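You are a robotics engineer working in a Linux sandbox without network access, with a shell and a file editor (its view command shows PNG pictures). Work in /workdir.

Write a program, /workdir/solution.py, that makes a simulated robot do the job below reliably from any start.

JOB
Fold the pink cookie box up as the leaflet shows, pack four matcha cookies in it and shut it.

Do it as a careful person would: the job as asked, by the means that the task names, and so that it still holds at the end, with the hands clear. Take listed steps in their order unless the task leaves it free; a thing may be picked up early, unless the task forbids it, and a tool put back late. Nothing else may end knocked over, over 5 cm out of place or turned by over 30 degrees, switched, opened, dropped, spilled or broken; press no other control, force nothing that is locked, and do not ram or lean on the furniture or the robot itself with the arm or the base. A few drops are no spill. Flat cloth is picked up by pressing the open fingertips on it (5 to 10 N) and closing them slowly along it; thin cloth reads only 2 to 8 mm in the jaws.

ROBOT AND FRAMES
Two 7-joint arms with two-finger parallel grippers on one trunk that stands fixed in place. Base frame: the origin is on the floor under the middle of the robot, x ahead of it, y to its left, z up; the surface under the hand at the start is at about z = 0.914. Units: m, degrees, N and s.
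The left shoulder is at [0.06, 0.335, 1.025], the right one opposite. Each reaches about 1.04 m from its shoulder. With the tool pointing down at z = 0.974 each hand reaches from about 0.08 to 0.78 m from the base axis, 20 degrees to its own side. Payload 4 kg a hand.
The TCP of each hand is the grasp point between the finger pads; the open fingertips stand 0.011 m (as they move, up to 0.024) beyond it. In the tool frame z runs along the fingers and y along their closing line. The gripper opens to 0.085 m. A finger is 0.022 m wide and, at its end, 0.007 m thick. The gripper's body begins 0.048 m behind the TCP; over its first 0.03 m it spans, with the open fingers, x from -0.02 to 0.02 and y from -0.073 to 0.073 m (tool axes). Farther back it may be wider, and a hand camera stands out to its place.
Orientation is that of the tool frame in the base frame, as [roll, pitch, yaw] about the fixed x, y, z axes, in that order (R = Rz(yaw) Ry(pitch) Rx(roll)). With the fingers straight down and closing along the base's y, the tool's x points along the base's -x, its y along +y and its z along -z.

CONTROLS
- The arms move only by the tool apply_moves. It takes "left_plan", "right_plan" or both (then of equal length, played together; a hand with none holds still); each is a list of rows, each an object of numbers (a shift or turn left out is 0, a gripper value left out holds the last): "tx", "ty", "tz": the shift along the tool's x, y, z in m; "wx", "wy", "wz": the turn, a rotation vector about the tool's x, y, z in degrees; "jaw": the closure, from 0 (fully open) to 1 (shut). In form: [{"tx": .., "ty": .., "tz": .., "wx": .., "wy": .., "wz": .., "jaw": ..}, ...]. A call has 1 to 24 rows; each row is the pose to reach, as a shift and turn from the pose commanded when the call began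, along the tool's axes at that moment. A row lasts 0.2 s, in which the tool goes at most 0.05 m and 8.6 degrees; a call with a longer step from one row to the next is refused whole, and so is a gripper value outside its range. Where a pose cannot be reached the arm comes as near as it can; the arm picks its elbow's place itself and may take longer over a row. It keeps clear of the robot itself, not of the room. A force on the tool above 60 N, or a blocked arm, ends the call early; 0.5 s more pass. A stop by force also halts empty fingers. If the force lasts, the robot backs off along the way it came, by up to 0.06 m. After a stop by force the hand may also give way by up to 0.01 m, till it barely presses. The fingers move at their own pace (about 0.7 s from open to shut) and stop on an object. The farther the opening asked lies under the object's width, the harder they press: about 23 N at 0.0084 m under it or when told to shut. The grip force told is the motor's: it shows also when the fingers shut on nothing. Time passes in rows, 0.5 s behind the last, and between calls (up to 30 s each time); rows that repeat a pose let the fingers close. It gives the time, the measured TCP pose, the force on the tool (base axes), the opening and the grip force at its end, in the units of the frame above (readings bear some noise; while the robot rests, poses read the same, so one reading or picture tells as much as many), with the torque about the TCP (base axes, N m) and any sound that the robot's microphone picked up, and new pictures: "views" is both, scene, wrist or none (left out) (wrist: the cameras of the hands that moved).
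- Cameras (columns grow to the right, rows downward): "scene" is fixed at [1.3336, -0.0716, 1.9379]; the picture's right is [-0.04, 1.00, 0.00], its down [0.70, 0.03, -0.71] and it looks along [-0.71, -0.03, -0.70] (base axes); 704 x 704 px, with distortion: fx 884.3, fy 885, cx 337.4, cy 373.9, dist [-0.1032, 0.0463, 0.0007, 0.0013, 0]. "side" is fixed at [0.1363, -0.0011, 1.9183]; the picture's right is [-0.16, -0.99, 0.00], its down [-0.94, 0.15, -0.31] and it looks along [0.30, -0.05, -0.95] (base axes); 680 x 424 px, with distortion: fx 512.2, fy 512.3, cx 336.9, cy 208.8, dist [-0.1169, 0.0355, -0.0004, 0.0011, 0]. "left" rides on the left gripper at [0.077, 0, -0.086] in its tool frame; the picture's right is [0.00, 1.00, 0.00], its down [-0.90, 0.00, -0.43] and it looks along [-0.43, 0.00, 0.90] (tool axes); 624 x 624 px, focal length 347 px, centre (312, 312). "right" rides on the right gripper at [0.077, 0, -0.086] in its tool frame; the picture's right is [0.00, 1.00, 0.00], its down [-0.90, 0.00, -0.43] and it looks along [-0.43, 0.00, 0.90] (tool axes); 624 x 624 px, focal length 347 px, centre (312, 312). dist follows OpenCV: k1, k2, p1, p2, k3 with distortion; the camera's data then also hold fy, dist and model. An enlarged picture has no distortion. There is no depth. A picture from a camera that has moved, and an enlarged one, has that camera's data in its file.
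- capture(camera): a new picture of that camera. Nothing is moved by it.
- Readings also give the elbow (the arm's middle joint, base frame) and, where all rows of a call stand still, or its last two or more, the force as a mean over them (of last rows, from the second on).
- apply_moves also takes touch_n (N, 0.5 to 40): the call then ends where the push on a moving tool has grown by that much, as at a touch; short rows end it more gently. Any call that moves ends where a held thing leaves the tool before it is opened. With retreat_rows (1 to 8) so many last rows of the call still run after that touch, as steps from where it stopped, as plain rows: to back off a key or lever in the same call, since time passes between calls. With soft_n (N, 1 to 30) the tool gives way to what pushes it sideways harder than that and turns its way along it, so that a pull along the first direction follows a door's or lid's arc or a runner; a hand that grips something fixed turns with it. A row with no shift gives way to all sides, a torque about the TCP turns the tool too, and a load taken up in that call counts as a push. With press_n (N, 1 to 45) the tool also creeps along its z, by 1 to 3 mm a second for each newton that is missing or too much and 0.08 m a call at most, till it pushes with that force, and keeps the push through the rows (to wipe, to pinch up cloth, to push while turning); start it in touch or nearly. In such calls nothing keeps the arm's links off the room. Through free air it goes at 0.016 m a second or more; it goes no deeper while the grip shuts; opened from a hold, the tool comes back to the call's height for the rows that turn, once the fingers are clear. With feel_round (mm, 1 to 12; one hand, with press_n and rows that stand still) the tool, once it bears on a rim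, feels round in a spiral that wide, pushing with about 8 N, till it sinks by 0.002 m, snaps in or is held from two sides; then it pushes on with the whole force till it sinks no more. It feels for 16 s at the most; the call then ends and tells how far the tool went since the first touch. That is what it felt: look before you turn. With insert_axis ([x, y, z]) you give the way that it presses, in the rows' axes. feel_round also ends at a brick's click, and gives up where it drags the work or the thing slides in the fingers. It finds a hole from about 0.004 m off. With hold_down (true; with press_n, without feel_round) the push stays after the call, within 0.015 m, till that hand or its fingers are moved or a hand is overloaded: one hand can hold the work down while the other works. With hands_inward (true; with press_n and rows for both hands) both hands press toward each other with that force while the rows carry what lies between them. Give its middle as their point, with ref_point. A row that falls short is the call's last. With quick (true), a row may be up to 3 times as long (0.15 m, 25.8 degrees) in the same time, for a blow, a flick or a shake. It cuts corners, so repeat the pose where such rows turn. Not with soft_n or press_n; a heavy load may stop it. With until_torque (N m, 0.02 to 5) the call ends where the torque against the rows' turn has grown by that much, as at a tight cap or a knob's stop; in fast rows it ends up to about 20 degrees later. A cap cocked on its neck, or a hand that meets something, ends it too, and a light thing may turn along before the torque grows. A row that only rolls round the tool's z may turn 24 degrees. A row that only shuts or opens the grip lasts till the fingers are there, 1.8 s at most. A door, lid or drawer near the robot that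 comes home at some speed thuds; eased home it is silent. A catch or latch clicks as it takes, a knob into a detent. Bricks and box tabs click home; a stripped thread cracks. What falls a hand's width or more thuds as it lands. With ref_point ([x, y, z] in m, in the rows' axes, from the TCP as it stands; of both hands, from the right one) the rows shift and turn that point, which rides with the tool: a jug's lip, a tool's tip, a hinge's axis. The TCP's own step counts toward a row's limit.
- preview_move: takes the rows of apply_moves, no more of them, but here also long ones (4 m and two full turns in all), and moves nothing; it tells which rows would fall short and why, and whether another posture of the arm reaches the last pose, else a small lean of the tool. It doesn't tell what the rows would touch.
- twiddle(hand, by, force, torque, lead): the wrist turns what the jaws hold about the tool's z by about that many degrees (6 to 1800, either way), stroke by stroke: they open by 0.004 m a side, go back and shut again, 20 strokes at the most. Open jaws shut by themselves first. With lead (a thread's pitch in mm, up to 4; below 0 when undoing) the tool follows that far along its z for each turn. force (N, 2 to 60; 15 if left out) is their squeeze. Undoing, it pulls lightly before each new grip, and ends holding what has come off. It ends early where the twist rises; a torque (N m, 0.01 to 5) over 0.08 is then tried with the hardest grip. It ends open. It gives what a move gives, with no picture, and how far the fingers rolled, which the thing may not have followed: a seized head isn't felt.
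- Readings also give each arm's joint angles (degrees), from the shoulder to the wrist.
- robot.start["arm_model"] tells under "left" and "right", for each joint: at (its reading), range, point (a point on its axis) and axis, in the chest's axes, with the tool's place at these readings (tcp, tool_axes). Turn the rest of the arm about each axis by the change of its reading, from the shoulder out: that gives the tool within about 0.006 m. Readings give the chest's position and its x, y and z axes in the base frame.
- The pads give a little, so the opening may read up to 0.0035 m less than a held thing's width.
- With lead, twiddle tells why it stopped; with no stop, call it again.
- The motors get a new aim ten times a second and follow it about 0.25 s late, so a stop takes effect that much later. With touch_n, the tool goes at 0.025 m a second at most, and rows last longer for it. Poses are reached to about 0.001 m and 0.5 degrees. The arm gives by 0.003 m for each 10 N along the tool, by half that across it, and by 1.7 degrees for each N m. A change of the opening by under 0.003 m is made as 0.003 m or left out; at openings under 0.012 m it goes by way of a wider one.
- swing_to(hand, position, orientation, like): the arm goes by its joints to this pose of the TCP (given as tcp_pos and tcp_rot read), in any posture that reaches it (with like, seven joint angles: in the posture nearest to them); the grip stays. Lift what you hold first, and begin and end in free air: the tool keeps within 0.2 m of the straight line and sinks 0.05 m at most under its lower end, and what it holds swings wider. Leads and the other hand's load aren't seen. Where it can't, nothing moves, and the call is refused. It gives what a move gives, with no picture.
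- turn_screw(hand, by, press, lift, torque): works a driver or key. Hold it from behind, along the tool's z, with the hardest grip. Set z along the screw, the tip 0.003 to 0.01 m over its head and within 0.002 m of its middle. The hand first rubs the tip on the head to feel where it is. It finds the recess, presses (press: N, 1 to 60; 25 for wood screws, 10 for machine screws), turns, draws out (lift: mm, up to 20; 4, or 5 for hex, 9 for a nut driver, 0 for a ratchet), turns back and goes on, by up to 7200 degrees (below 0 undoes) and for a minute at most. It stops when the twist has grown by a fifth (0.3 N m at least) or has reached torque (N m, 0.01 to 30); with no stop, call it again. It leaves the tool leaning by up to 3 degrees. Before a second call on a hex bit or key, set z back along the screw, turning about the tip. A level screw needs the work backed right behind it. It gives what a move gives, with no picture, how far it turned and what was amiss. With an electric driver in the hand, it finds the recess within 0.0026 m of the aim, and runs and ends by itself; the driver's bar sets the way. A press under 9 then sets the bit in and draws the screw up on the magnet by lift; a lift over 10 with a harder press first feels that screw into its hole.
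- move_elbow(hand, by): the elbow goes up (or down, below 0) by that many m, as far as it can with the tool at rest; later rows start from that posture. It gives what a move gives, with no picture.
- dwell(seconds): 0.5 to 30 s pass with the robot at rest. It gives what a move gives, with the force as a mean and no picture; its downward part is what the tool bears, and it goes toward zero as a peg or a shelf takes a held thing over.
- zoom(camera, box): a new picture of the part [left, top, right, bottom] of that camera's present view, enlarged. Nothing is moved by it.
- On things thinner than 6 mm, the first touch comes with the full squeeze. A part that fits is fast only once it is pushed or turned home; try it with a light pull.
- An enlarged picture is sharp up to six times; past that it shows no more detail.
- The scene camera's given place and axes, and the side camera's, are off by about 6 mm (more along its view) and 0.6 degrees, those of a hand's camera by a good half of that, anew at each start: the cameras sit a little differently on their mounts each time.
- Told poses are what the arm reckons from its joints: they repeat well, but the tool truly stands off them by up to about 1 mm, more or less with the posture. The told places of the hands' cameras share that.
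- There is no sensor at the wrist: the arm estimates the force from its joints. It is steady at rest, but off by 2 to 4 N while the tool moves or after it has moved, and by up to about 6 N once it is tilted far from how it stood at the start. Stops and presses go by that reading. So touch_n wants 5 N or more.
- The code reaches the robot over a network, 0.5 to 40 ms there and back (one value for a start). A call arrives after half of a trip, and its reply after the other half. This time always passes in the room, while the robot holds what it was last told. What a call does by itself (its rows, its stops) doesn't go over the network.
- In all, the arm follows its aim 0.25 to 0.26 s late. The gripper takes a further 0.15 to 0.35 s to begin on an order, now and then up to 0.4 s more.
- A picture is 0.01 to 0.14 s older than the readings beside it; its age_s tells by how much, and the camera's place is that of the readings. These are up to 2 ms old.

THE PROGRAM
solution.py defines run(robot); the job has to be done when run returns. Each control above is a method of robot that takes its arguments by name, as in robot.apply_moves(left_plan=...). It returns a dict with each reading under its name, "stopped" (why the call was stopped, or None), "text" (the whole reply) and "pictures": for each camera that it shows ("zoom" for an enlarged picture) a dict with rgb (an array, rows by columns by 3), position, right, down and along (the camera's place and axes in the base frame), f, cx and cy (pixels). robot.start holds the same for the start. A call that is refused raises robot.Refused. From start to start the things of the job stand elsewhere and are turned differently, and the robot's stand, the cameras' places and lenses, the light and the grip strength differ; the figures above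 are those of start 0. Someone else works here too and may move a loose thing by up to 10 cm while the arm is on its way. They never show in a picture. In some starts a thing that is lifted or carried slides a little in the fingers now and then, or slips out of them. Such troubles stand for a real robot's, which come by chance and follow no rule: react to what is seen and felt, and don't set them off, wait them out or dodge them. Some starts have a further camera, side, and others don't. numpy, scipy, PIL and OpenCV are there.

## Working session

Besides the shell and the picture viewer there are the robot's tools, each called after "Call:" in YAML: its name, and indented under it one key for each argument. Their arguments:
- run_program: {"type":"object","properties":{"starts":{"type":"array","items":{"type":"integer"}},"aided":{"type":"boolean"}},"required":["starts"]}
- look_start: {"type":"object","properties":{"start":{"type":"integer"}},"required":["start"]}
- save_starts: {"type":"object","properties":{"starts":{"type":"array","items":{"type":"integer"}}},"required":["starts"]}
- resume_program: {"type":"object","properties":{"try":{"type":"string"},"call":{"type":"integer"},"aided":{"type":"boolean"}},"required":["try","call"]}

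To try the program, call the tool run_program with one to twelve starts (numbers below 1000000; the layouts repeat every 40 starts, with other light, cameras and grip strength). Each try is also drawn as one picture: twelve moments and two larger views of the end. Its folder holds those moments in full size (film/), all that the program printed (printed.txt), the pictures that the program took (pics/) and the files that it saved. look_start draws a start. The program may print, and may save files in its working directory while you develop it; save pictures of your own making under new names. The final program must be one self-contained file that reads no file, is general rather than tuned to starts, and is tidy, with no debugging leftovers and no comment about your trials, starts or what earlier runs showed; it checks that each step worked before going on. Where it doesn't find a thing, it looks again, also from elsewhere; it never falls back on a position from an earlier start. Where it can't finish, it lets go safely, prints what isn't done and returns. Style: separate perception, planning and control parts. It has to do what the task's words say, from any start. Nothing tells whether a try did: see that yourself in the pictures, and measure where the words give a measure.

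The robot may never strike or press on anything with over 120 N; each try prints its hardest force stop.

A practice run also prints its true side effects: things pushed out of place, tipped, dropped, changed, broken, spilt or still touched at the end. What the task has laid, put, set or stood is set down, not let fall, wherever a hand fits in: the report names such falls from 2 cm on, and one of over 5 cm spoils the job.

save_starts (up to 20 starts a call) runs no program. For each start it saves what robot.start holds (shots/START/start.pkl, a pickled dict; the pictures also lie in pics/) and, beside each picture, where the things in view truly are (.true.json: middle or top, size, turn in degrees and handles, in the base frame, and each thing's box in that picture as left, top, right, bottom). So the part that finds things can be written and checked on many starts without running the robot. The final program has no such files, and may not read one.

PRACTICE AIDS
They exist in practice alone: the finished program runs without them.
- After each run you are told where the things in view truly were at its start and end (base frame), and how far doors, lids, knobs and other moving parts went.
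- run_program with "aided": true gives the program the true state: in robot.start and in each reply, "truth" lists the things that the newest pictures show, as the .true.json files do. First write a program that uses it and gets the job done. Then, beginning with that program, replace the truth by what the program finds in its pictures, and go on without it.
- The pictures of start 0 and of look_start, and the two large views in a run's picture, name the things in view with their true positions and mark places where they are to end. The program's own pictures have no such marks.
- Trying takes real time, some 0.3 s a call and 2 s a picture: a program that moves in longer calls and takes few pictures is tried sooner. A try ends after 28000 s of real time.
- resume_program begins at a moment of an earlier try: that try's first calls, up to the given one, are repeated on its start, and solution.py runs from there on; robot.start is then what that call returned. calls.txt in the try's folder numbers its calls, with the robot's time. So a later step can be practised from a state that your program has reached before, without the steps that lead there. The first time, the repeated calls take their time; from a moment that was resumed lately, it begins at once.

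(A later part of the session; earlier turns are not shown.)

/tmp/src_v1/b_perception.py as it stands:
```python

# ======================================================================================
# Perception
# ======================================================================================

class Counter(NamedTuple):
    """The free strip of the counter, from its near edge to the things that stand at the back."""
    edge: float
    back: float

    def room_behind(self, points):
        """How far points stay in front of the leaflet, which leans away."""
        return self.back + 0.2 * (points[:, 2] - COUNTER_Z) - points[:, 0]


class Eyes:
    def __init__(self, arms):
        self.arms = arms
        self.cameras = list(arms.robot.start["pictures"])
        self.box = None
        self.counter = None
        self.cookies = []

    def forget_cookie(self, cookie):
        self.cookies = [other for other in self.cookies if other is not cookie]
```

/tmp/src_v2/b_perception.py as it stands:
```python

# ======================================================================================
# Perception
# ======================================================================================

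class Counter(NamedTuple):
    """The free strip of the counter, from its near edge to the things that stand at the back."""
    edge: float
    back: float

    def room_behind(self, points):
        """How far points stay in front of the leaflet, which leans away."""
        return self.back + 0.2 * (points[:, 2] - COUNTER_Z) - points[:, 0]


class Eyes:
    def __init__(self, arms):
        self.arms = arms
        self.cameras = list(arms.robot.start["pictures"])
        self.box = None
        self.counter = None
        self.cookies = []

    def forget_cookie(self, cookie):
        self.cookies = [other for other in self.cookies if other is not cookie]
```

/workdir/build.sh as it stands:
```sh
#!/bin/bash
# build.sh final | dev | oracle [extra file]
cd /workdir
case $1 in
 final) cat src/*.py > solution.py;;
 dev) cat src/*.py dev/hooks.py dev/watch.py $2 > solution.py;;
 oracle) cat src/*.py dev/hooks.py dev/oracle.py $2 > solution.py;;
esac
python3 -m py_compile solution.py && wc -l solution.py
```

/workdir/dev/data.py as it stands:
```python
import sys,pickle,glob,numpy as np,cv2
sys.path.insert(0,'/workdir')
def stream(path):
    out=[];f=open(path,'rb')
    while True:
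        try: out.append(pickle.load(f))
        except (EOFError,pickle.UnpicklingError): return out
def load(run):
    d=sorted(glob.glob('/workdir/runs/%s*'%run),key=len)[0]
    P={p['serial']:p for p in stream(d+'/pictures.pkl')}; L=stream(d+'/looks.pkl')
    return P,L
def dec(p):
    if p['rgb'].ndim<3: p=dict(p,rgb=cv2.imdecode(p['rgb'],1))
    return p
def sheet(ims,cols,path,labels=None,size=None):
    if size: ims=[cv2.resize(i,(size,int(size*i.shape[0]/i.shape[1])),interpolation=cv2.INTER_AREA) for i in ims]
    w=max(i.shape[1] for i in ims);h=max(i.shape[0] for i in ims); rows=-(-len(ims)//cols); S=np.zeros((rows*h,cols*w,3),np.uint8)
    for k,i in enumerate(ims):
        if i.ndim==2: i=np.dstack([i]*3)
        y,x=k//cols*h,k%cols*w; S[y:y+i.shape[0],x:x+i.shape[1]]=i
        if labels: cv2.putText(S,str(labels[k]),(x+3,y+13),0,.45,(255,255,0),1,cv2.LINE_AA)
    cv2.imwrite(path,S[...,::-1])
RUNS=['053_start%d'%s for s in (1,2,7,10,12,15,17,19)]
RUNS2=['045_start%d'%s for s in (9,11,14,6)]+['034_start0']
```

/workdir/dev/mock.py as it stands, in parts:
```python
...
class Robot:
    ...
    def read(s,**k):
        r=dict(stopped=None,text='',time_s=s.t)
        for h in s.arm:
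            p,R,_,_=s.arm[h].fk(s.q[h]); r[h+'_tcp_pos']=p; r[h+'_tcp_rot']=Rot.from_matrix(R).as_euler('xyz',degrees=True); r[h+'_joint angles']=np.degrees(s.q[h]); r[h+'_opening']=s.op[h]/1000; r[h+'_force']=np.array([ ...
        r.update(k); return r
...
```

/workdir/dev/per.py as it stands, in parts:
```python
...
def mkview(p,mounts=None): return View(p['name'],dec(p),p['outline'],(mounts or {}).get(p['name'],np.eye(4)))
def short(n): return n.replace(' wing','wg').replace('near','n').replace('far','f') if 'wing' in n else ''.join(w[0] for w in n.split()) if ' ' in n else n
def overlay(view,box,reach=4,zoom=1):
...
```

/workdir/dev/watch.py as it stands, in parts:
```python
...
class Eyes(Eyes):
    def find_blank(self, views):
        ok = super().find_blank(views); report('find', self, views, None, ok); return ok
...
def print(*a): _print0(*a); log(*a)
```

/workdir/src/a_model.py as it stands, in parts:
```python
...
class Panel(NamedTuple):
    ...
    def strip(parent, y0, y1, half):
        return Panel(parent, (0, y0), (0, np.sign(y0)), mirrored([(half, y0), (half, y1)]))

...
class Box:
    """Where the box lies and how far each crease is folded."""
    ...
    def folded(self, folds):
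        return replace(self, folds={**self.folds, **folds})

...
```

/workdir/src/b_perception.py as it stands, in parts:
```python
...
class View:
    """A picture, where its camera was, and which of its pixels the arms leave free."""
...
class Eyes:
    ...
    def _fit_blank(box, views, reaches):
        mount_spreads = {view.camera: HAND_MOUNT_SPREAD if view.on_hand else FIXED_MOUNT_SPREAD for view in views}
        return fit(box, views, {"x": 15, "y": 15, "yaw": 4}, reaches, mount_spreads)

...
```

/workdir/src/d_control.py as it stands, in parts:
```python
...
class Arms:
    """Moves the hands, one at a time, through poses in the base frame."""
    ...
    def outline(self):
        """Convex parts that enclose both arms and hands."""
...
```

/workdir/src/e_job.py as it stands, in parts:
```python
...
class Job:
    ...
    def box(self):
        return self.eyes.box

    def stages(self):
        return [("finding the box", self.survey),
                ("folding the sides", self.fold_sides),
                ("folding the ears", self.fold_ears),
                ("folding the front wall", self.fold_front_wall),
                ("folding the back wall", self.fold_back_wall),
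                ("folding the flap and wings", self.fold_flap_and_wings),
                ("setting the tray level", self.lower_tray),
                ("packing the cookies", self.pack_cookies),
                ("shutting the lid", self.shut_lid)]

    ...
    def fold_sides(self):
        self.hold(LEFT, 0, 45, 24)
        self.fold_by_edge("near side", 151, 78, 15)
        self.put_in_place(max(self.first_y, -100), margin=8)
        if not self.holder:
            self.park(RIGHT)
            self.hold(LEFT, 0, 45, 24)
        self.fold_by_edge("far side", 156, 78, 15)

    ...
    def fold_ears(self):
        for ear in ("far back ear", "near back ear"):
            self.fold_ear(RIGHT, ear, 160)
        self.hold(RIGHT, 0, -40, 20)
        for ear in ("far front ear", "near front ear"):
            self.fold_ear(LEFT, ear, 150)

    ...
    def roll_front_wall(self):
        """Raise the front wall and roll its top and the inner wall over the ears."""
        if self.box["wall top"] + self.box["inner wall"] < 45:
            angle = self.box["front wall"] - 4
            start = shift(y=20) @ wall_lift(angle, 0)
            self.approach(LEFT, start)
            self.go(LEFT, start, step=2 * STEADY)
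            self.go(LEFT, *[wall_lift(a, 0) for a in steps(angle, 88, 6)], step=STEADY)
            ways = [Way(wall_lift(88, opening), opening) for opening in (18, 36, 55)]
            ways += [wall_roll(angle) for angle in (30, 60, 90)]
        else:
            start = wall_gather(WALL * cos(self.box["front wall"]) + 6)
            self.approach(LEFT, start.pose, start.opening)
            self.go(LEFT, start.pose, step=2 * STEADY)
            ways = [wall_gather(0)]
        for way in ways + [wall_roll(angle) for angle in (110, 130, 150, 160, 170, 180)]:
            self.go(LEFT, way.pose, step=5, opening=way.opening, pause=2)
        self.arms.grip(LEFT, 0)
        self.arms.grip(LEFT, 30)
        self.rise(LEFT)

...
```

```bash
cd /workdir && cut -c1-150 runs/054_start18/log.txt | head -40; echo; cut -c1-150 runs/054_start16/log.txt | awk 'NR<8 || NR%4==0' | head -22
```

```text
19 #1 survey/search OK (496 -176 -15.1) err -0.0 1.4 0.2 0.92 [0, 236, 0, 244] 
66 #5 cookies surv [-131, 261, 0]~2 [-147, 162, 0]~2 [-65, 347, 0]~2 [16, 350, 0]~1
66 #5 survey OK (497 -176 -15.3) err 0.5 1.0 0.1 0.87 [195, 183, 193, 119, 146, 160, 0, 318] 
counter Counter(edge=np.float64(307.5), back=np.float64(685.0))
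71 #13 hold/approach FAIL (496 -177 -15.3) err -0.5 -0.0 0.1 0.62 [252, 27] S
71 #13 hold/approach OK (496 -177 -15.3) err -0.3 0.7 0.1 0.77 [251, 26, 119, 261] S
83 #17 fold_by_edge/approach FAIL (497 -176 -15.3) err 0.3 1.8 0.1 0.63 [118, 25] S
83 #17 fold_by_edge/approach OK (497 -176 -15.3) err 0.4 1.4 0.1 0.75 [118, 25, 80, 122] S
96 #21 fold_sides/fold_by_edge FAIL (501 -179 -14.2) err 0.0 1.4 0.2 0.66 [113, 21] S ns=22/21
96 #21 fold_sides/fold_by_edge OK (502 -179 -14.1) err 0.2 1.1 0.3 0.80 [114, 21, 94, 119]  ns=21/21
127 #25 fold_sides/fold_by_edge FAIL (501 -184 -13.7) err -1.3 -3.4 0.2 0.53 [101, 25] S ns=87/87 nfe=-11/-13 nbe=-15/-13
127 #25 fold_sides/fold_by_edge OK (502 -180 -13.8) err -0.0 0.5 0.1 0.74 [116, 23, 102, 44] S ns=87/87 nfe=-12/-13 nbe=-13/-13
146 #29 pinch/approach OK (501 -177 -13.5) err 0.5 2.1 0.4 0.88 [157, 0] 
158 #31 fold_sides/put_in_place OK (459 -206 0.2) err 0.9 2.4 0.2 0.87 [119, 0] 
170 #33 hold/approach FAIL (457 -209 0.2) err -0.6 0.3 0.2 0.54 [282, 19] S
170 #33 hold/approach OK (457 -208 0.2) err -0.5 0.9 0.2 0.71 [279, 17, 138, 220] S
182 #37 fold_by_edge/approach FAIL (459 -208 0.3) err 0.7 0.7 0.3 0.54 [104, 27] S ns=74/87 nfe=-17/-13
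182 #37 fold_by_edge/approach OK (458 -208 0.2) err 0.3 0.9 0.2 0.70 [104, 28, 111, 78] S ns=75/87 nfe=-18/-13
196 #41 fold_sides/fold_by_edge FAIL (443 -210 -0.4) err -14.7 0.8 0.7 0.47 [49, 61] S ns=75/87 fs=2/25
196 #41 fold_sides/fold_by_edge FAIL (457 -210 -0.7) err -0.6 0.7 0.3 0.67 [99, 25, 81, 101] S ns=76/87 nfe=-19/-13 fs=24/25
202 #41 fold_sides/fold_by_edge OK (457 -210 -0.6) err -0.3 1.0 0.3 0.64 [100, 21, 79, 102, 153, 21] S ns=75/87 fs=24/25
232 #47 fold_sides/fold_by_edge FAIL (458 -210 -0.9) err 0.4 1.6 0.3 0.68 [166, 24] S ns=71/87 nfe=-19/-13 fs=88/87 ffe=-14/-13 fbe=-13/-14
232 #47 fold_sides/fold_by_edge OK (458 -210 -1.0) err 0.2 1.7 0.3 0.75 [166, 28, 83, 82] S ns=75/87 nfe=-20/-13 fs=88/87 ffe=-14/-13 fbe=-13/-14
242 #51 fold_ear/approach OK (457 -211 -0.9) err -0.3 1.3 0.5 0.73 [170, 30] S ns=73/87 nfe=-17/-13 ffe=1/-13
257 #53 fold_ears/fold_ear OK (458 -212 -1.1) err 0.1 0.7 0.1 0.74 [186, 39] S ns=70/87 fs=82/81 ffe=3/-13 fbe=91/92
260 #55 fold_ear/approach FAIL (468 -214 -4.0) err 9.8 -1.3 -2.8 0.26 [47, 16] S ns=74/87 fs=85/81 ffe=14/-13
260 #55 fold_ear/approach OK (458 -211 -1.1) err -0.4 1.3 0.2 0.69 [60, 29, 70, 126] S ns=75/87 nfe=-19/-13 nbe=-12/-13 ffe=3/-13
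277 #59 fold_ears/fold_ear FAIL (458 -211 -1.1) err 0.1 1.5 0.1 0.63 [163, 25] S ns=80/80 nfe=-28/-13 nbe=95/96 ffe=3/-13
277 #59 fold_ears/fold_ear OK (458 -211 -1.1) err 0.2 1.6 0.1 0.74 [163, 24, 35, 157] S ns=80/80 nfe=-28/-13 nbe=95/96 ffe=4/-13
282 #63 hold/approach FAIL (459 -212 -1.2) err 0.9 1.1 0.1 0.56 [136, 23] S nfe=-30/-13 ffe=4/-13
282 #63 hold/approach OK (459 -211 -1.2) err 0.6 1.2 0.0 0.71 [136, 24, 37, 154] S nfe=-30/-13 ffe=4/-13
293 #67 fold_ear/approach FAIL (459 -213 -1.3) err 0.3 0.0 -0.2 0.54 [128, 23] S ffe=4/-13
293 #67 fold_ear/approach FAIL (459 -212 -1.3) err 0.2 1.0 -0.1 0.67 [127, 26, 72, 110] S ffe=4/-13
297 #67 fold_ear/approach OK (459 -213 -1.2) err 0.3 -0.3 0.0 0.59 [127, 22, 51, 136, 169, 21] S nfe=-30/-12 ffe=2/-13
312 #73 fold_ears/fold_ear FAIL (447 -215 -0.2) err -11.9 -2.3 1.1 0.48 [49, 33] S fs=68/81 ffe=84/86
312 #73 fold_ears/fold_ear OK (460 -213 -1.2) err 0.5 -0.1 0.1 0.69 [133, 15, 68, 75] S ffe=88/86
317 #77 fold_ear/approach FAIL (443 -210 -1.9) err -15.9 2.6 -0.7 0.54 [28, 115] S ns=97/80 nfe=-25/-12
317 #77 fold_ear/approach FAIL (458 -211 -1.6) err -1.4 1.8 -0.4 0.43 [58, 44, 38, 40] S nfe=-18/-12 fs=97/81
321 #77 fold_ear/approach OK (458 -213 -1.2) err -0.9 -0.2 -0.2 0.45 [77, 36, 40, 40, 118, 41] S nfe=-13/-12 fs=99/81
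338 #83 fold_ears/fold_ear FAIL (458 -214 -1.5) err -1.6 -1.3 -0.5 0.44 [140, 36] S nfe=88/87 fs=98/81

20 #1 survey/search OK (530 -102 -20.2) err -0.4 4.5 -0.3 0.90 [0, 135, 0, 352] 
62 #5 cookies surv [-140, 185, 0]~1 [-93, 291, 0]~1 [-7, 287, 0]~3 [53, 367, 0]~3
62 #5 survey OK (531 -105 -20.3) err 0.7 1.1 -0.4 0.84 [169, 128, 154, 121, 157, 156, 0, 387] 
counter Counter(edge=np.float64(400.0), back=np.float64(787.5))
66 #13 hold/approach OK (532 -105 -20.4) err 2.5 1.4 -0.5 0.80 [257, 81] 
75 #15 fold_by_edge/approach OK (531 -105 -20.4) err -0.0 1.7 -0.3 0.75 [95, 59] S
87 #17 fold_sides/fold_by_edge OK (537 -108 -19.0) err 0.2 1.3 -0.2 0.89 [111, 58]  ns=21/21
117 #19 fold_sides/fold_by_edge OK (538 -108 -18.7) err 0.7 1.6 -0.3 0.86 [117, 53]  ns=87/87 nfe=-13/-13 nbe=-13/-13
158 #27 fold_by_edge/approach OK (497 -117 -0.2) err 1.1 3.4 -0.5 0.83 [105, 71]  ns=74/87 nfe=-3/-13
219 #35 fold_ears/fold_ear OK (497 -121 -1.5) err 1.7 1.5 -0.4 0.88 [175, 57]  ns=71/87 nfe=-1/-12 fs=80/79 fbe=93/93
250 #43 fold_ear/approach OK (498 -122 -1.4) err 1.8 1.4 -0.5 0.94 [132, 92]  ffe=-13/-12
290 #51 level_ears/approach OK (498 -122 -1.2) err 0.8 -0.0 -0.1 0.88 [124, 137]  ns=70/81 fs=79/80
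325 #59 roll_front_wall/approach FAIL (499 -122 -1.1) err 1.1 -0.1 -0.4 0.65 [96, 58] S wt=0/7 ns=74/87
   ! 362 fold_front_wall/latch_front_wall click, click
395 #71 hold/approach OK (496 -87 -0.4) err 1.3 1.7 -0.3 0.93 [213, 0]  wt=83/90 ns=88/90 fs=91/89
451 #79 fold_by_edge/approach OK (499 -89 -0.9) err 4.5 -0.4 -0.8 0.95 [92, 66]  wt=81/90 ns=82/90
500 #87 fold_flap_and_wings/fold_by_edge OK (501 -91 -0.4) err 4.9 -0.5 -1.1 0.82 [91, 57]  wt=77/90 nwg=25/26
558 #95 fold_flap_and_wings/fold_by_edge OK (499 -90 -0.1) err 1.9 1.9 -0.4 0.95 [132, 67]  wt=74/90 fwg=95/96
597 #103 cookies clos [209, 309, 0]~1 [-34, 206, 0]~1 [47, 289, 0]~1 [127, 256, 0]~3
615 #109 cookies clos [123, 256, 0]~1 [43, 291, 0]~2 [-27, 203, 0]~9 [29, -31, 3]~1
630 #114 pack_cookies/place_cookie OK (499 -91 -0.2) err 2.3 -0.5 -0.4 0.76 [63, 111] S wt=74/90 iw=98/89 ns=70/89
648 #121 cookies clos [27, -29, 3]~3 [-24, -28, 3]~4 [44, 289, 0]~1 [-32, 204, 0]~5
```

```bash
cd /workdir && cat > /tmp/c6.py <<'E'
exec(open('/workdir/dev/per.py').read())
ims=[];lab=[]
for run,ss in (('054_start18',(1,11,14,44)),('054_start16',(1,11,14,108))):
    P,L=load(run); l=[l for l in L if l['kind']=='calibrate'][-1]; b=Box(**l['result'])
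    for s in ss:
        ims.append(overlay(mkview(P[s]),b));lab.append('%s %d %s'%(run,s,P[s]['name']))
    print(P[1]['position'],P[1]['along'])
sheet(ims,4,'/tmp/a.png',lab,size=440)
import json
for s in range(20):
    d=json.load(open('/workdir/shots/%d/pics/000_scene.json'%s)); print(s,np.round(d['position'],2),np.round(d['along'],2),int(d['f']),os.path.exists('/workdir/shots/%d/pics/000_side.json'%s) and np.round(json.load(open('/workdir/shots/%d/pics/000_side.json'%s))['position'],2))
E
python3 /tmp/c6.py
```

```text
[0.179  0.8628 1.6769] [ 0.2489 -0.7971 -0.5502]
[0.2534 0.5713 1.5477] [ 0.3464 -0.7037 -0.6203]
0 [ 1.33 -0.07  1.94] [-0.71 -0.03 -0.7 ] 884 [ 0.14 -0.    1.92]
1 [0.32 0.47 1.62] [ 0.38 -0.6  -0.7 ] 782 [ 0.42 -0.24  1.91]
2 [0.32 0.55 2.03] [ 0.26 -0.47 -0.85] 884 [ 0.37 -0.22  1.88]
3 [ 1.13 -0.17  1.6 ] [-0.74  0.16 -0.65] 686 [0.3  0.02 1.92]
4 [0.33 0.37 1.74] [ 0.21 -0.44 -0.87] 816 [ 0.6  -0.38  1.87]
5 [ 1.1  -0.43  1.6 ] [-0.68  0.31 -0.66] 647 [ 0.34 -0.12  1.9 ]
6 [0.67 0.41 1.69] [-0.25 -0.55 -0.8 ] 689 [ 0.3  -0.36  1.9 ]
7 [1.01 0.65 1.9 ] [-0.47 -0.54 -0.7 ] 884 [0.22 0.23 1.9 ]
8 [0.36 0.67 1.54] [ 0.14 -0.77 -0.62] 707 [0.67 0.23 1.89]
9 [ 0.86 -0.04  1.75] [-0.52 -0.18 -0.84] 717 [-0.08  0.34  1.38]
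10 [ 1.1  -0.08  1.75] [-0.59 -0.02 -0.8 ] 755 [ 0.43 -0.08  1.94]
11 [0.94 0.23 1.72] [-0.58 -0.19 -0.79] 655 [-0.06  1.13  2.12]
12 [0.25 0.63 1.52] [ 0.12 -0.82 -0.56] 592 [ 0.2  -0.14  1.95]
13 [0.37 0.6  1.55] [ 0.22 -0.71 -0.67] 730 [0.31 0.04 1.89]
14 [0.38 0.53 1.52] [ 0.21 -0.78 -0.59] 695 [0.35 0.03 1.89]
15 [1.12 0.11 1.58] [-0.68 -0.32 -0.66] 649 [ 0.33 -0.43  1.88]
16 [0.25 0.57 1.55] [ 0.35 -0.7  -0.62] 658 [ 0.37 -0.01  1.92]
17 [0.96 0.05 1.73] [-0.6  -0.14 -0.79] 631 [ 0.25 -0.11  1.96]
18 [0.18 0.86 1.68] [ 0.25 -0.8  -0.55] 884 [ 0.22 -0.04  1.9 ]
19 [1.09 0.12 1.53] [-0.72 -0.3  -0.62] 636 [ 0.11 -0.31  2.23]
```

View /tmp/a.png

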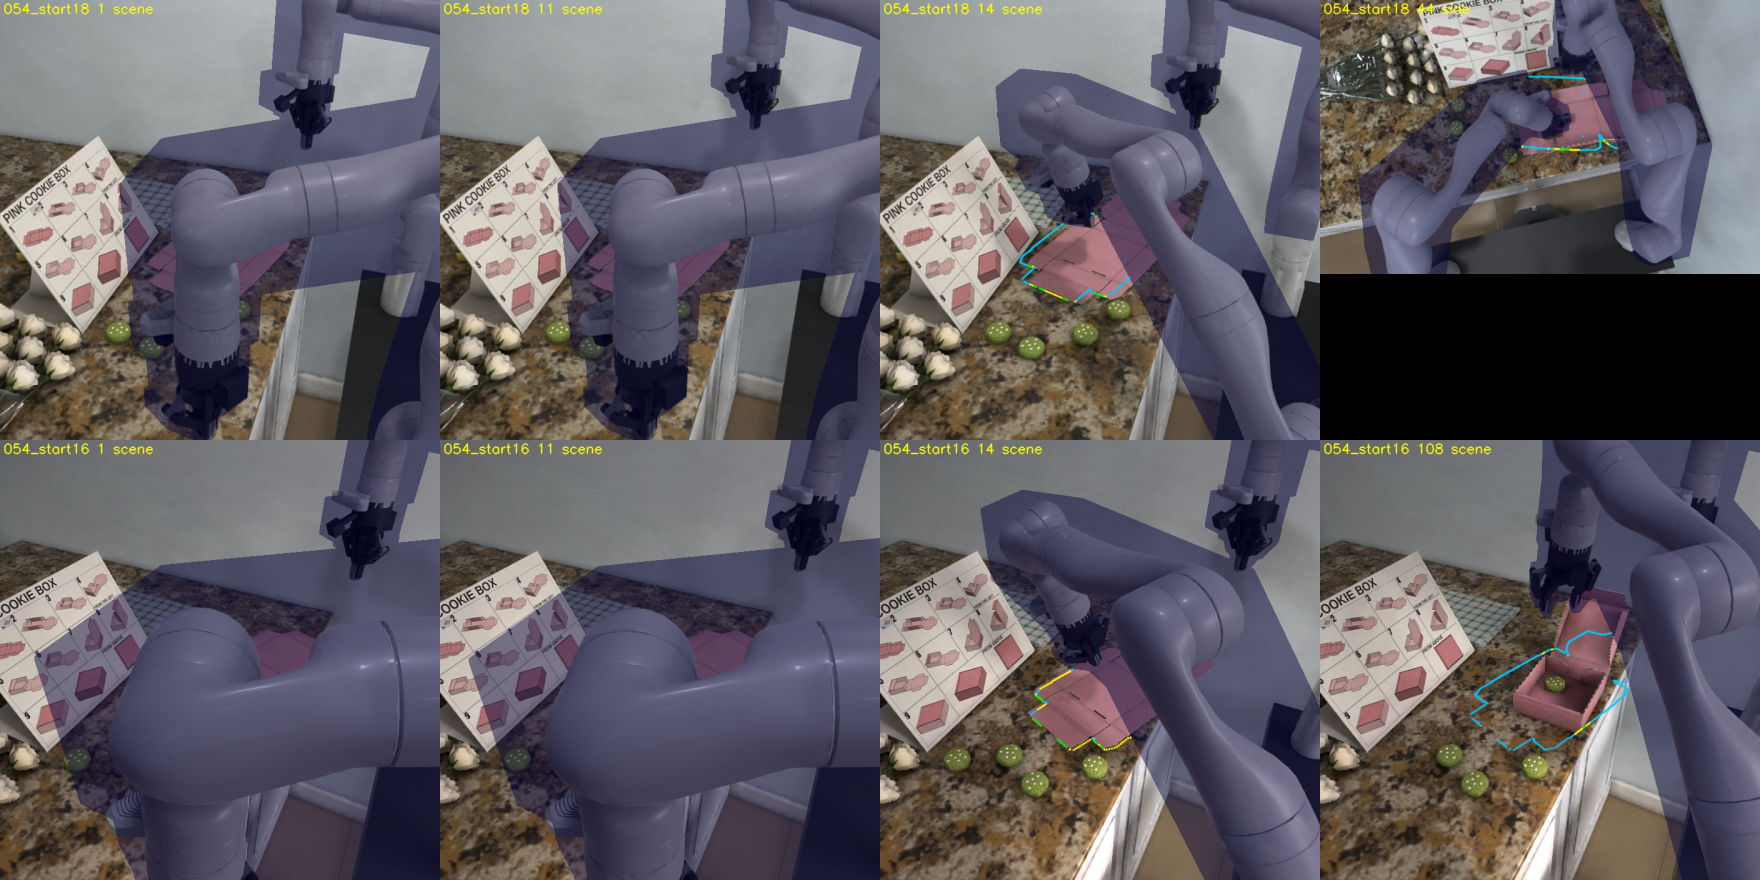

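```bash
cd /workdir && cat > /tmp/c7.py <<'E'
exec(open('/workdir/dev/per.py').read())
exec(open('/workdir/src/d_control.py').read())
import json
for s in range(20):
    class R: start=pickle.load(open('/workdir/shots/%d/start.pkl'%s,'rb'))
    A=Arms(R); e=Eyes(A); V=[View(c,p,A.outline(),np.eye(4)) for c,p in R.start['pictures'].items() if c!='side']
    ok=e.find_blank(V)
    T=[t for f in glob.glob('/workdir/shots/%d/pics/*.true.json'%s) for t in (lambda d:d if isinstance(d,list) else d['things'])(json.load(open(f))) if t['name']=='pink cookie box']
    r=e._fit_blank(e.box,V,(14,8,4)) if ok else None
    print(s,ok,ok and (np.round([e.box.x-T[0]['centre'][0]*1000,e.box.y-T[0]['centre'][1]*1000],1),r.matched,r.expected),[v.camera for v in V] if s==0 else '')
P,L=load('054_start16'); ims=[]
for s in (27,35,51):
    l=[l for l in L if l['kind']=='track' and l['serials'][0]==s][-1]; b=Box(**l['result']); v=mkview(P[s],l['extra']['mounts'])
    ims+=[overlay(v,b)[:440],overlay(v,b.folded({'near side':87 if s<50 else 81,'near front ear':-13 if s<50 else 88}))[:440]]
sheet(ims,2,'/tmp/a.png')
E
python3 /tmp/c7.py
```

```text
0 True (array([ 0.2, -0.8]), array([309, 350,  98]), array([314, 381, 101])) ['scene', 'right', 'left']
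1 True (array([-0.3,  1.2]), array([206, 152,  48]), array([222, 159,  54])) 
2 True (array([1.2, 0.8]), array([220, 121,  30]), array([223, 146,  31])) 
3 True (array([-4. , -0.8]), array([285, 247,  99]), array([296, 269, 104])) 
4 True (array([-0.7, -0.9]), array([127, 214,  74]), array([144, 270,  80])) 
5 True (array([0.3, 3.5]), array([292, 201,  54]), array([304, 235,  55])) 
6 True (array([0.7, 1.9]), array([348, 253,  75]), array([390, 277,  79])) 
7 True (array([2.2, 3.5]), array([275, 323,  74]), array([292, 375,  77])) 
8 True (array([ 1.8, -1.6]), array([151, 207,  44]), array([167, 258,  44])) 
9 True (array([-2.4,  1.3]), array([300, 263,  69]), array([329, 306,  72])) 
10 True (array([2.8, 2.1]), array([278, 192,  43]), array([316, 232,  47])) 
11 True (array([-2. ,  3.2]), array([284, 245,  73]), array([296, 306,  79])) 
12 True (array([-2. ,  2.1]), array([198, 295,  91]), array([205, 349,  91])) 
13 True (array([-1.9,  0.4]), array([317, 195, 117]), array([375, 226, 122])) 
14 True (array([-3.7, -1.1]), array([274,  87,  90]), array([314,  90,  91])) 
15 True (array([-1.2, -0.2]), array([286, 147,  37]), array([315, 152,  37])) 
16 True (array([ 0.3, -1.9]), array([203, 213, 129]), array([210, 246, 146])) 
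17 True (array([ 0.7, -0.4]), array([310, 248,  45]), array([340, 273,  45])) 
18 True (array([1.1, 0.7]), array([229, 260,  94]), array([240, 304,  96])) 
19 True (array([-0.7,  1.6]), array([279, 201,  39]), array([291, 229,  39])) 
```

View /tmp/a.png

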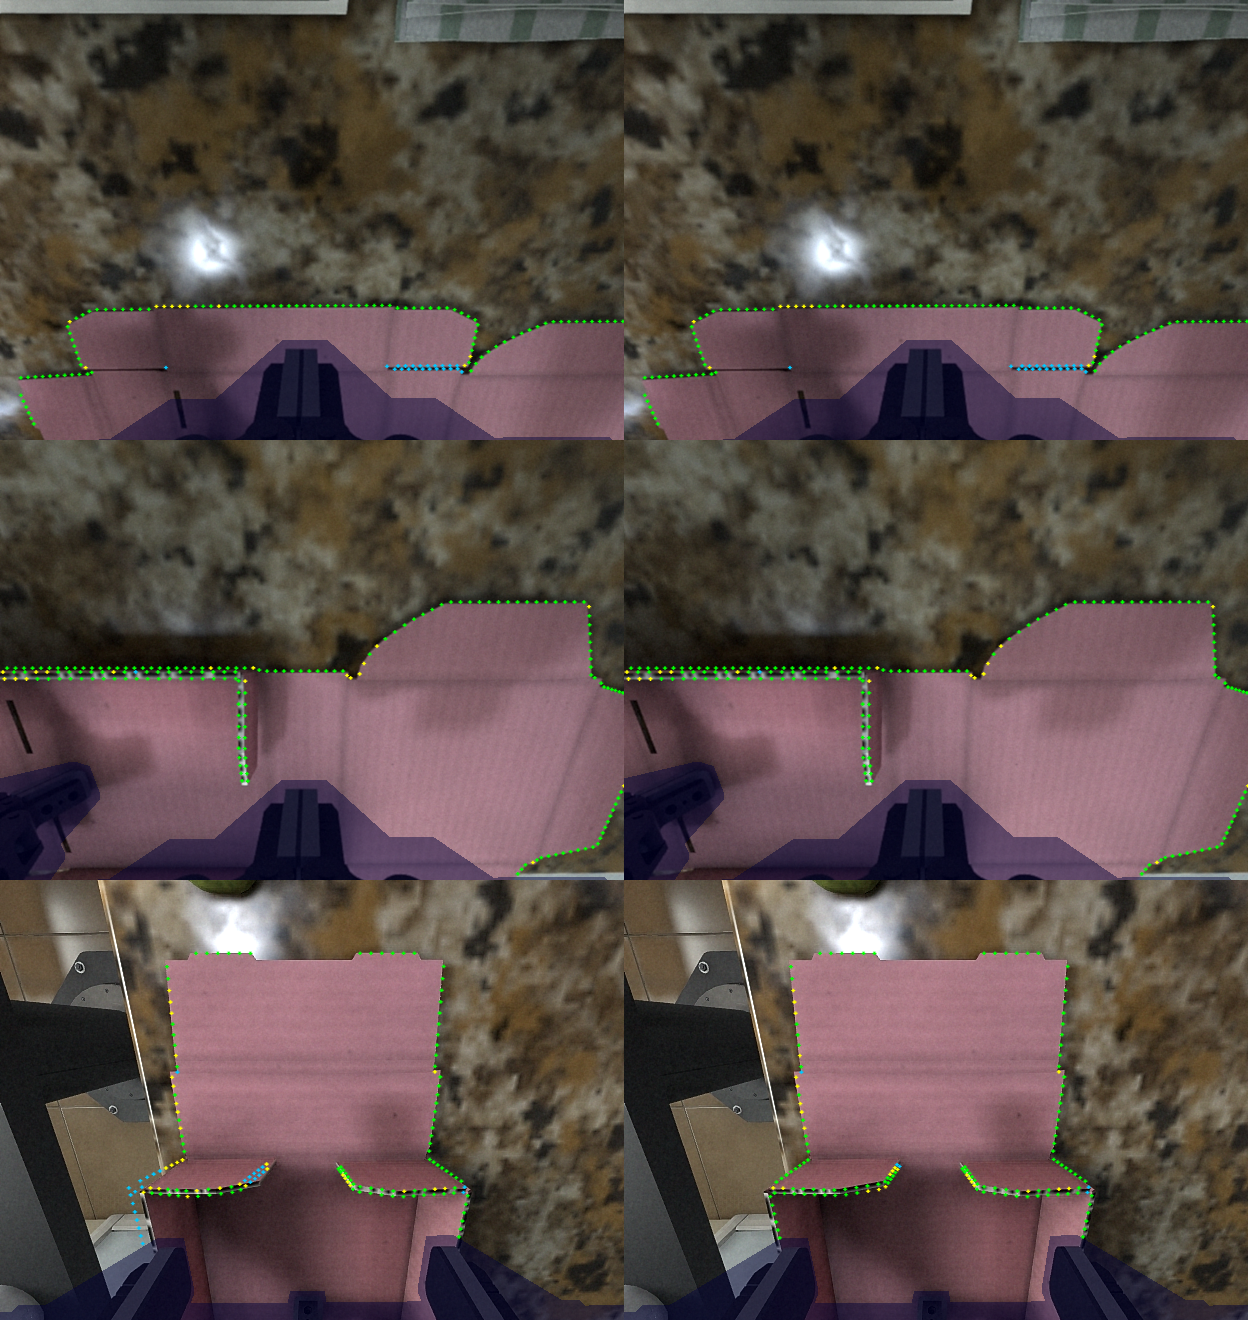

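```bash
cd /workdir && cat tr.py; cat > /tmp/c8.py <<'E'
exec(open('/workdir/dev/per.py').read())
def tname(n): return n.replace('pink cookie box', '').strip().replace('right', 'near').replace('left', 'far')
for run in RUNS+['054_start%d'%s for s in (0,3,4,5,8,13,16)]:
    P,L=load(run)
    for l in L:
        if l['kind']=='track' and l['where'].endswith('fold_front_wall'):
            T={tname(t['name']):t['now'] for s in l['serials'] for t in P[s]['truth'] if 'pink' in t['name'] and 'now' in t}
            print(run,'%.0f'%l['t'],*['%s=%s'%(short(n),T.get(n)) for n in ('front wall','wall top','inner wall','near front ear','far front ear','near side','far side')])
E
python3 /tmp/c8.py; python3 tr.py 054_start0 352 382 l | cut -c1-150
```

```text
import sys,glob,pickle,numpy as np
# tr.py run t0 t1 hand : tips in the box frame
d=sorted(glob.glob('runs/%s*'%sys.argv[1]),key=len)[0]; t0,t1=float(sys.argv[2]),float(sys.argv[3]); hs=sys.argv[4] if len(sys.argv)>4 else 'lr'
L=[];f=open(d+'/looks.pkl','rb')
while True:
    try: L.append(pickle.load(f))
    except EOFError: break
for l in open(d+'/trace.txt'):
    t,w,H=eval(l)
    if not t0<=t<=t1: continue
    b=[x['result'] for x in L if x['t']<t and x['result']]; b=b[-1] if b else dict(x=0,y=0,yaw=0)
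    a=np.radians(b['yaw']); R=np.array([[np.cos(a),np.sin(a),0],[-np.sin(a),np.cos(a),0],[0,0,1]])
    print('%.1f'%t,w.split('/')[-1],*['%s %s F%s o%.1f g%.1f%s'%(h.upper(),' '.join('%.1f'%v for v in R@(np.array(p)-[b['x'],b['y'],914])),np.round(R@np.array(F)).astype(int).tolist(),o.real,o.imag,' q%s'%q if 'q' in hs else '') for h,(p,F,o,q) in zip('lr',H) if h in hs])
053_start1 334 fw=89.6 wt=77.7 iw=101.3 nfe=89.6 ffe=89.6 ns=89.1 fs=89.4
053_start2 333 fw=89.6 wt=78.1 iw=101.0 nfe=89.6 ffe=89.6 ns=88.6 fs=88.8
053_start7 328 fw=89.6 wt=78.2 iw=100.8 nfe=89.6 ffe=89.6 ns=89.6 fs=89.9
053_start10 335 fw=89.6 wt=77.7 iw=101.3 nfe=89.6 ffe=89.6 ns=89.0 fs=89.8
053_start12 336 fw=89.6 wt=77.4 iw=101.6 nfe=89.6 ffe=89.6 ns=89.4 fs=89.7
053_start15 338 fw=89.8 wt=69.6 iw=108.8 nfe=89.6 ffe=89.6 ns=89.6 fs=89.9
053_start15 362 fw=89.7 wt=73.1 iw=105.7 nfe=89.6 ffe=89.6 ns=88.5 fs=88.5
053_start17 334 fw=89.6 wt=77.2 iw=101.8 nfe=89.6 ffe=89.6 ns=89.1 fs=89.6
053_start19 334 fw=89.6 wt=76.7 iw=102.3 nfe=89.6 ffe=89.6 ns=89.7 fs=89.7
054_start0 373 fw=89.8 wt=69.5 iw=109.0 nfe=89.6 ffe=89.6 ns=89.5 fs=89.4
054_start0 399 fw=89.8 wt=69.6 iw=108.8 nfe=89.6 ffe=89.6 ns=88.3 fs=88.4
054_start0 425 fw=89.8 wt=69.5 iw=109.0 nfe=89.6 ffe=89.6 ns=88.4 fs=88.4
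054_start0 451 fw=52.2 wt=52.3 iw=64.4 nfe=87.5 ffe=87.6 ns=87.5 fs=87.5
054_start3 363 fw=89.6 wt=75.7 iw=103.3 nfe=89.6 ffe=89.6 ns=89.0 fs=89.3
054_start4 366 fw=89.8 wt=69.5 iw=108.9 nfe=89.6 ffe=89.6 ns=89.6 fs=89.7
054_start4 391 fw=89.6 wt=75.4 iw=103.5 nfe=89.6 ffe=89.6 ns=88.5 fs=88.6
054_start5 370 fw=89.6 wt=75.4 iw=103.5 nfe=89.6 ffe=89.6 ns=89.4 fs=89.5
054_start8 354 fw=89.6 wt=77.6 iw=101.4 nfe=89.6 ffe=89.6 ns=89.4 fs=89.4
054_start13 362 fw=89.6 wt=76.9 iw=102.1 nfe=89.6 ffe=89.6 ns=88.6 fs=88.6
054_start16 356 fw=89.6 wt=77.2 iw=101.8 nfe=89.6 ffe=89.6 ns=89.5 fs=89.4
353.7 roll_front_wall L 0.3 97.7 75.5 F[2, 0, 0] o55.7 g0.0
355.6 roll_front_wall L 0.3 81.8 64.7 F[1, 1, 2] o56.3 g0.4
357.5 roll_front_wall L 0.5 74.5 45.8 F[2, 1, 4] o56.3 g1.3
359.0 roll_front_wall L -0.3 62.6 39.2 F[0, 2, 4] o43.5 g1.3
360.3 roll_front_wall L -0.1 64.2 31.0 F[-1, 1, 5] o39.7 g1.3
362.3 roll_front_wall L -0.2 67.8 17.6 F[1, 3, 6] o32.0 g5.4
363.4 roll_front_wall L -0.5 71.7 14.5 F[0, -1, 3] o25.3 g2.6
365.2 roll_front_wall L -0.6 73.9 14.9 F[0, -4, -5] o21.1 g11.0
367.0 roll_front_wall L -0.6 77.9 18.7 F[0, -3, -5] o13.6 g9.8
368.7 roll_front_wall L -0.2 79.8 18.9 F[0, 1, -8] o9.6 g22.1
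371.6 roll_front_wall L -0.3 79.6 19.7 F[1, 0, 0] o30.4 g0.0
372.8 rise L 0.3 78.9 104.6 F[2, -2, 1] o30.4 g0.1
375.0 latch_front_wall L 0.3 76.0 101.6 F[0, 0, 0] o0.0 g17.1
375.9 latch_front_wall L -0.7 73.9 57.3 F[1, -1, 0] o0.0 g17.7
378.0 latch_front_wall L -0.3 73.5 55.4 F[-4, 4, 22] o0.0 g16.9
378.9 rise L 0.1 73.9 86.7 F[1, -1, 0] o0.0 g16.5
380.4 approach L 0.1 56.6 99.8 F[1, 0, 0] o80.3 g0.0
381.3 approach L -0.4 56.7 115.2 F[1, -1, 0] o80.3 g0.0
```

```bash
cd /workdir && cat resume.py; cat dev/extra.py | head -30; grep -n "^" runs/054_start0/calls.txt | sed -n 205,222p | cut -c1-150
```

```text
import sys,glob,pickle,subprocess,numpy as np
# resume.py run time holder mode 'code'
d=sorted(glob.glob('runs/%s*'%sys.argv[1]),key=len)[0]; t0=float(sys.argv[2]); holder=sys.argv[3]; mode=sys.argv[4]; code=sys.stdin.read()
calls=[l.split() for l in open(d+'/calls.txt')]; call=max(int(c[0]) for c in calls if float(c[1])<=t0+.05)
L=[];f=open(d+'/looks.pkl','rb')
while True:
    try: L.append(pickle.load(f))
    except EOFError: break
L=[x for x in L if x['t']<=t0+.05]
box=[x['result'] for x in L if x['result']][-1]; box={k:(float(v) if k in 'x y yaw'.split() else {a:float(b) for a,b in v.items()} if k=='folds' else v) for k,v in box.items()}
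ck=[x['extra'] for x in L if x['kind']=='cookies']; ck=ck[-1] if ck else []
st=[x['extra'] for x in L if x['kind']=='state']; st=st[-1] if st else None
n=int(d.split('start')[1])%40
EDGES=[300,450,450,350,350,350,350,300,350,250,450,300,250,350,400,400,400,300,300,350]
counter=st['counter'] if st else (EDGES[n],EDGES[n]+370)
am=[x['extra'] for x in L if x['kind']=='model']; am=am[-1] if am else pickle.load(open('shots/%d/start.pkl'%n,'rb'))['arm_model']
first_y=[-122,-160,-110,-47,-110,-203,-193,-109,-97,-210,-133,-3,-129,-89,-144,-231,-106,-112,-177,-197][n] if n<20 else [x['result'] for x in L if x['result']][0]['y']
pin=eval(sys.argv[5]) if len(sys.argv)>5 else (0,45,24)
open('dev/extra.py','w').write('\nPIN=%r\n'%(pin,)+'''
def run(robot):
    robot.start.setdefault('arm_model', %r); robot.start['pictures'] = dict.fromkeys(['scene','left','right','side'])
    job = Job(robot); e = job.eyes; e.box = Box(**%r); e.cookies = [np.array(c) for c in %r]; e.counter = Counter(*%r); job.holder = %r
    job.first_y = %r; job.pin = PIN
    state = %r
    if state: e.mounts = {k: np.array(v) for k, v in state['mounts'].items()}
    record('model', e, [], None, robot.start['arm_model']); record('cookies', e, [], None, [c.tolist() for c in e.cookies]); record('state', e, [], None, state)
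    try:
%s
    except JobError as error: log('JobError', error)
'''%(am,box,ck,tuple(counter),{'l':'left','r':'right'}.get(holder),float(first_y),st,'\n'.join('        '+l for l in code.strip('\n').split('\n'))))
subprocess.run(['./build.sh',mode,'dev/extra.py']); print(d.split('/')[1],call,calls[call-1])

PIN=(0, 45, 24)

def run(robot):
    robot.start.setdefault('arm_model', {'left': {'at': [36.52, 11.67, -3.42, 74.8, 0.68, 93.52, 140.2], 'range': [[-175.0, 175.0], [-126.0, 126.0], [-175.0, 175.0], [2.0, 145.0], [-175.0, 175.0], [-117.0, 117.0], [-175.0, 175.0]], 'point': [[0.06, 0.33, -0.1284], [0.0632, 0.3343, 0.0], [0.1012, 0.3141, 0.206], [0.1313, 0.2839, 0.4121], [0.287, 0.1458, 0.4252], [0.368, 0.0779, 0.4317], [0.368, 0.0777, 0.2643]], 'axis': [[0.0, 0.0, -1.0], [0.595, 0.8037, 0.0], [0.1625, -0.1203, 0.9793], [0.641, 0.7674, -0.0121], [0.7665, -0.6392, 0.062], [0.6405, 0.768, -0.0003], [0.0004, -0.0006, -1.0]], 'slides': [False, False, False, False, False, False, False], 'tcp': [0.368, 0.0776, 0.1222], 'tool_axes': [[-1.0, 0.0005, -0.0004], [0.0005, 1.0, -0.0006], [0.0004, -0.0006, -1.0]]}, 'right': {'at': [103.94, -10.77, 79.18, 78.05, 10.96, 103.74, 157.67], 'range': [[-175.0, 175.0], [-126.0, 126.0], [-175.0, 175.0], [2.0, 145.0], [-175.0, 175.0], [-117.0, 117.0], [-175.0, 175.0]], 'point': [[0.06, -0.33, -0.1284], [0.0652, -0.3287, 0.0], [0.0809, -0.3653, 0.2067], [0.0877, -0.3978, 0.4145], [0.2723, -0.3152, 0.4652], [0.3674, -0.2759, 0.4904], [0.3675, -0.2759, 0.323]], 'axis': [[0.0, 0.0, 1.0], [-0.9706, -0.2409, 0.0], [-0.045, 0.1813, -0.9824], [-0.4147, 0.8913, 0.1835], [-0.8985, -0.3691, -0.2377], [-0.3798, 0.9251, -0.0011], [-0.0006, 0.001, 1.0]], 'slides': [False, False, False, False, False, False, False], 'tcp': [0.3676, -0.276, 0.1809], 'tool_axes':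 [[-1.0, 0.0002, -0.0006], [0.0002, 1.0, -0.001], [0.0006, -0.001, -1.0]]}}); robot.start['pictures'] = dict.fromkeys(['scene','left','right','side'])
    job = Job(robot); e = job.eyes; e.box = Box(**{'x': 401.36059668047346, 'y': -132.22346031491543, 'yaw': 0.3704757843196296, 'folds': {'near back ear': 89.5, 'near wing': 97.6, 'back wall': 40.1, 'lid': -0.2, 'near side': 89.5, 'flap': 65.7, 'far back ear': 91.0, 'far wing': 96.3, 'near front ear': 89.6, 'far side': 89.5, 'front wall': 89.4, 'wall top': 91.1, 'far front ear': 89.6, 'inner wall': 88.1}, 'tipped': False}); e.cookies = [np.array(c) for c in [[564.0, 45.0, 914.0], [306.0, 33.0, 914.0], [476.0, 22.0, 914.0], [398.0, 42.0, 914.0]]]; e.counter = Counter(*(250, 620)); job.holder = None
    job.first_y = -210.0; job.pin = PIN
    state = None
    if state: e.mounts = {k: np.array(v) for k, v in state['mounts'].items()}
    record('model', e, [], None, robot.start['arm_model']); record('cookies', e, [], None, [c.tolist() for c in e.cookies]); record('state', e, [], None, state)
    try:
        A = job.arms
        def ask(o):
            t = A.reading['time_s']; A._play(LEFT, [A.aim[LEFT]], o); s = '%.1f/%.1f' % (A.opening(LEFT), A.reading['left_grip_force'])
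            if A.reading['stopped']: A.resync(LEFT); A.wait(1); s += '!>%.1f/%.1f' % (A.opening(LEFT), A.reading['left_grip_force'])
            return s + (A.reading.get('heard') or '')
        A.rise(LEFT, COUNTER_Z + 70)
        for k, c in enumerate(e.cookies):
            o = (46, 45.5, 45, 44.5)[k]
            for yaw, lean in ((135, -11), (150, 5), (165, -11), (180, 11), (195, -20), (210, 11), (225, -11)):
                g = cookie_pose(c, yaw, lean)
                A.follow(LEFT, [shift(z=30) @ A.aim[LEFT], shift(z=30) @ g, g], step=25, opening=62)
                out = []
                for i in range(3):
                    out.append(ask(o))
                    if i == 1: A.wait(3); out.append('w%.1f/%.1f' % (A.opening(LEFT), A.reading['left_grip_force']))
                    ask(60)
                log(k, o, yaw, lean, *out)
    except JobError as error: log('JobError', error)
205:205 351.8 s apply_moves
206:206 353.7 s apply_moves
207:207 355.6 s apply_moves
208:208 357.5 s apply_moves
209:209 359.0 s apply_moves
210:210 360.3 s apply_moves
211:211 362.3 s apply_moves
212:212 363.4 s apply_moves
213:213 365.2 s apply_moves
214:214 367.0 s apply_moves
215:215 368.7 s apply_moves
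216:216 371.6 s apply_moves
217:217 372.8 s apply_moves
218:218 372.8 s capture
219:219 372.8 s capture
220:220 375.0 s apply_moves
221:221 375.9 s apply_moves
222:222 378.0 s apply_moves
```

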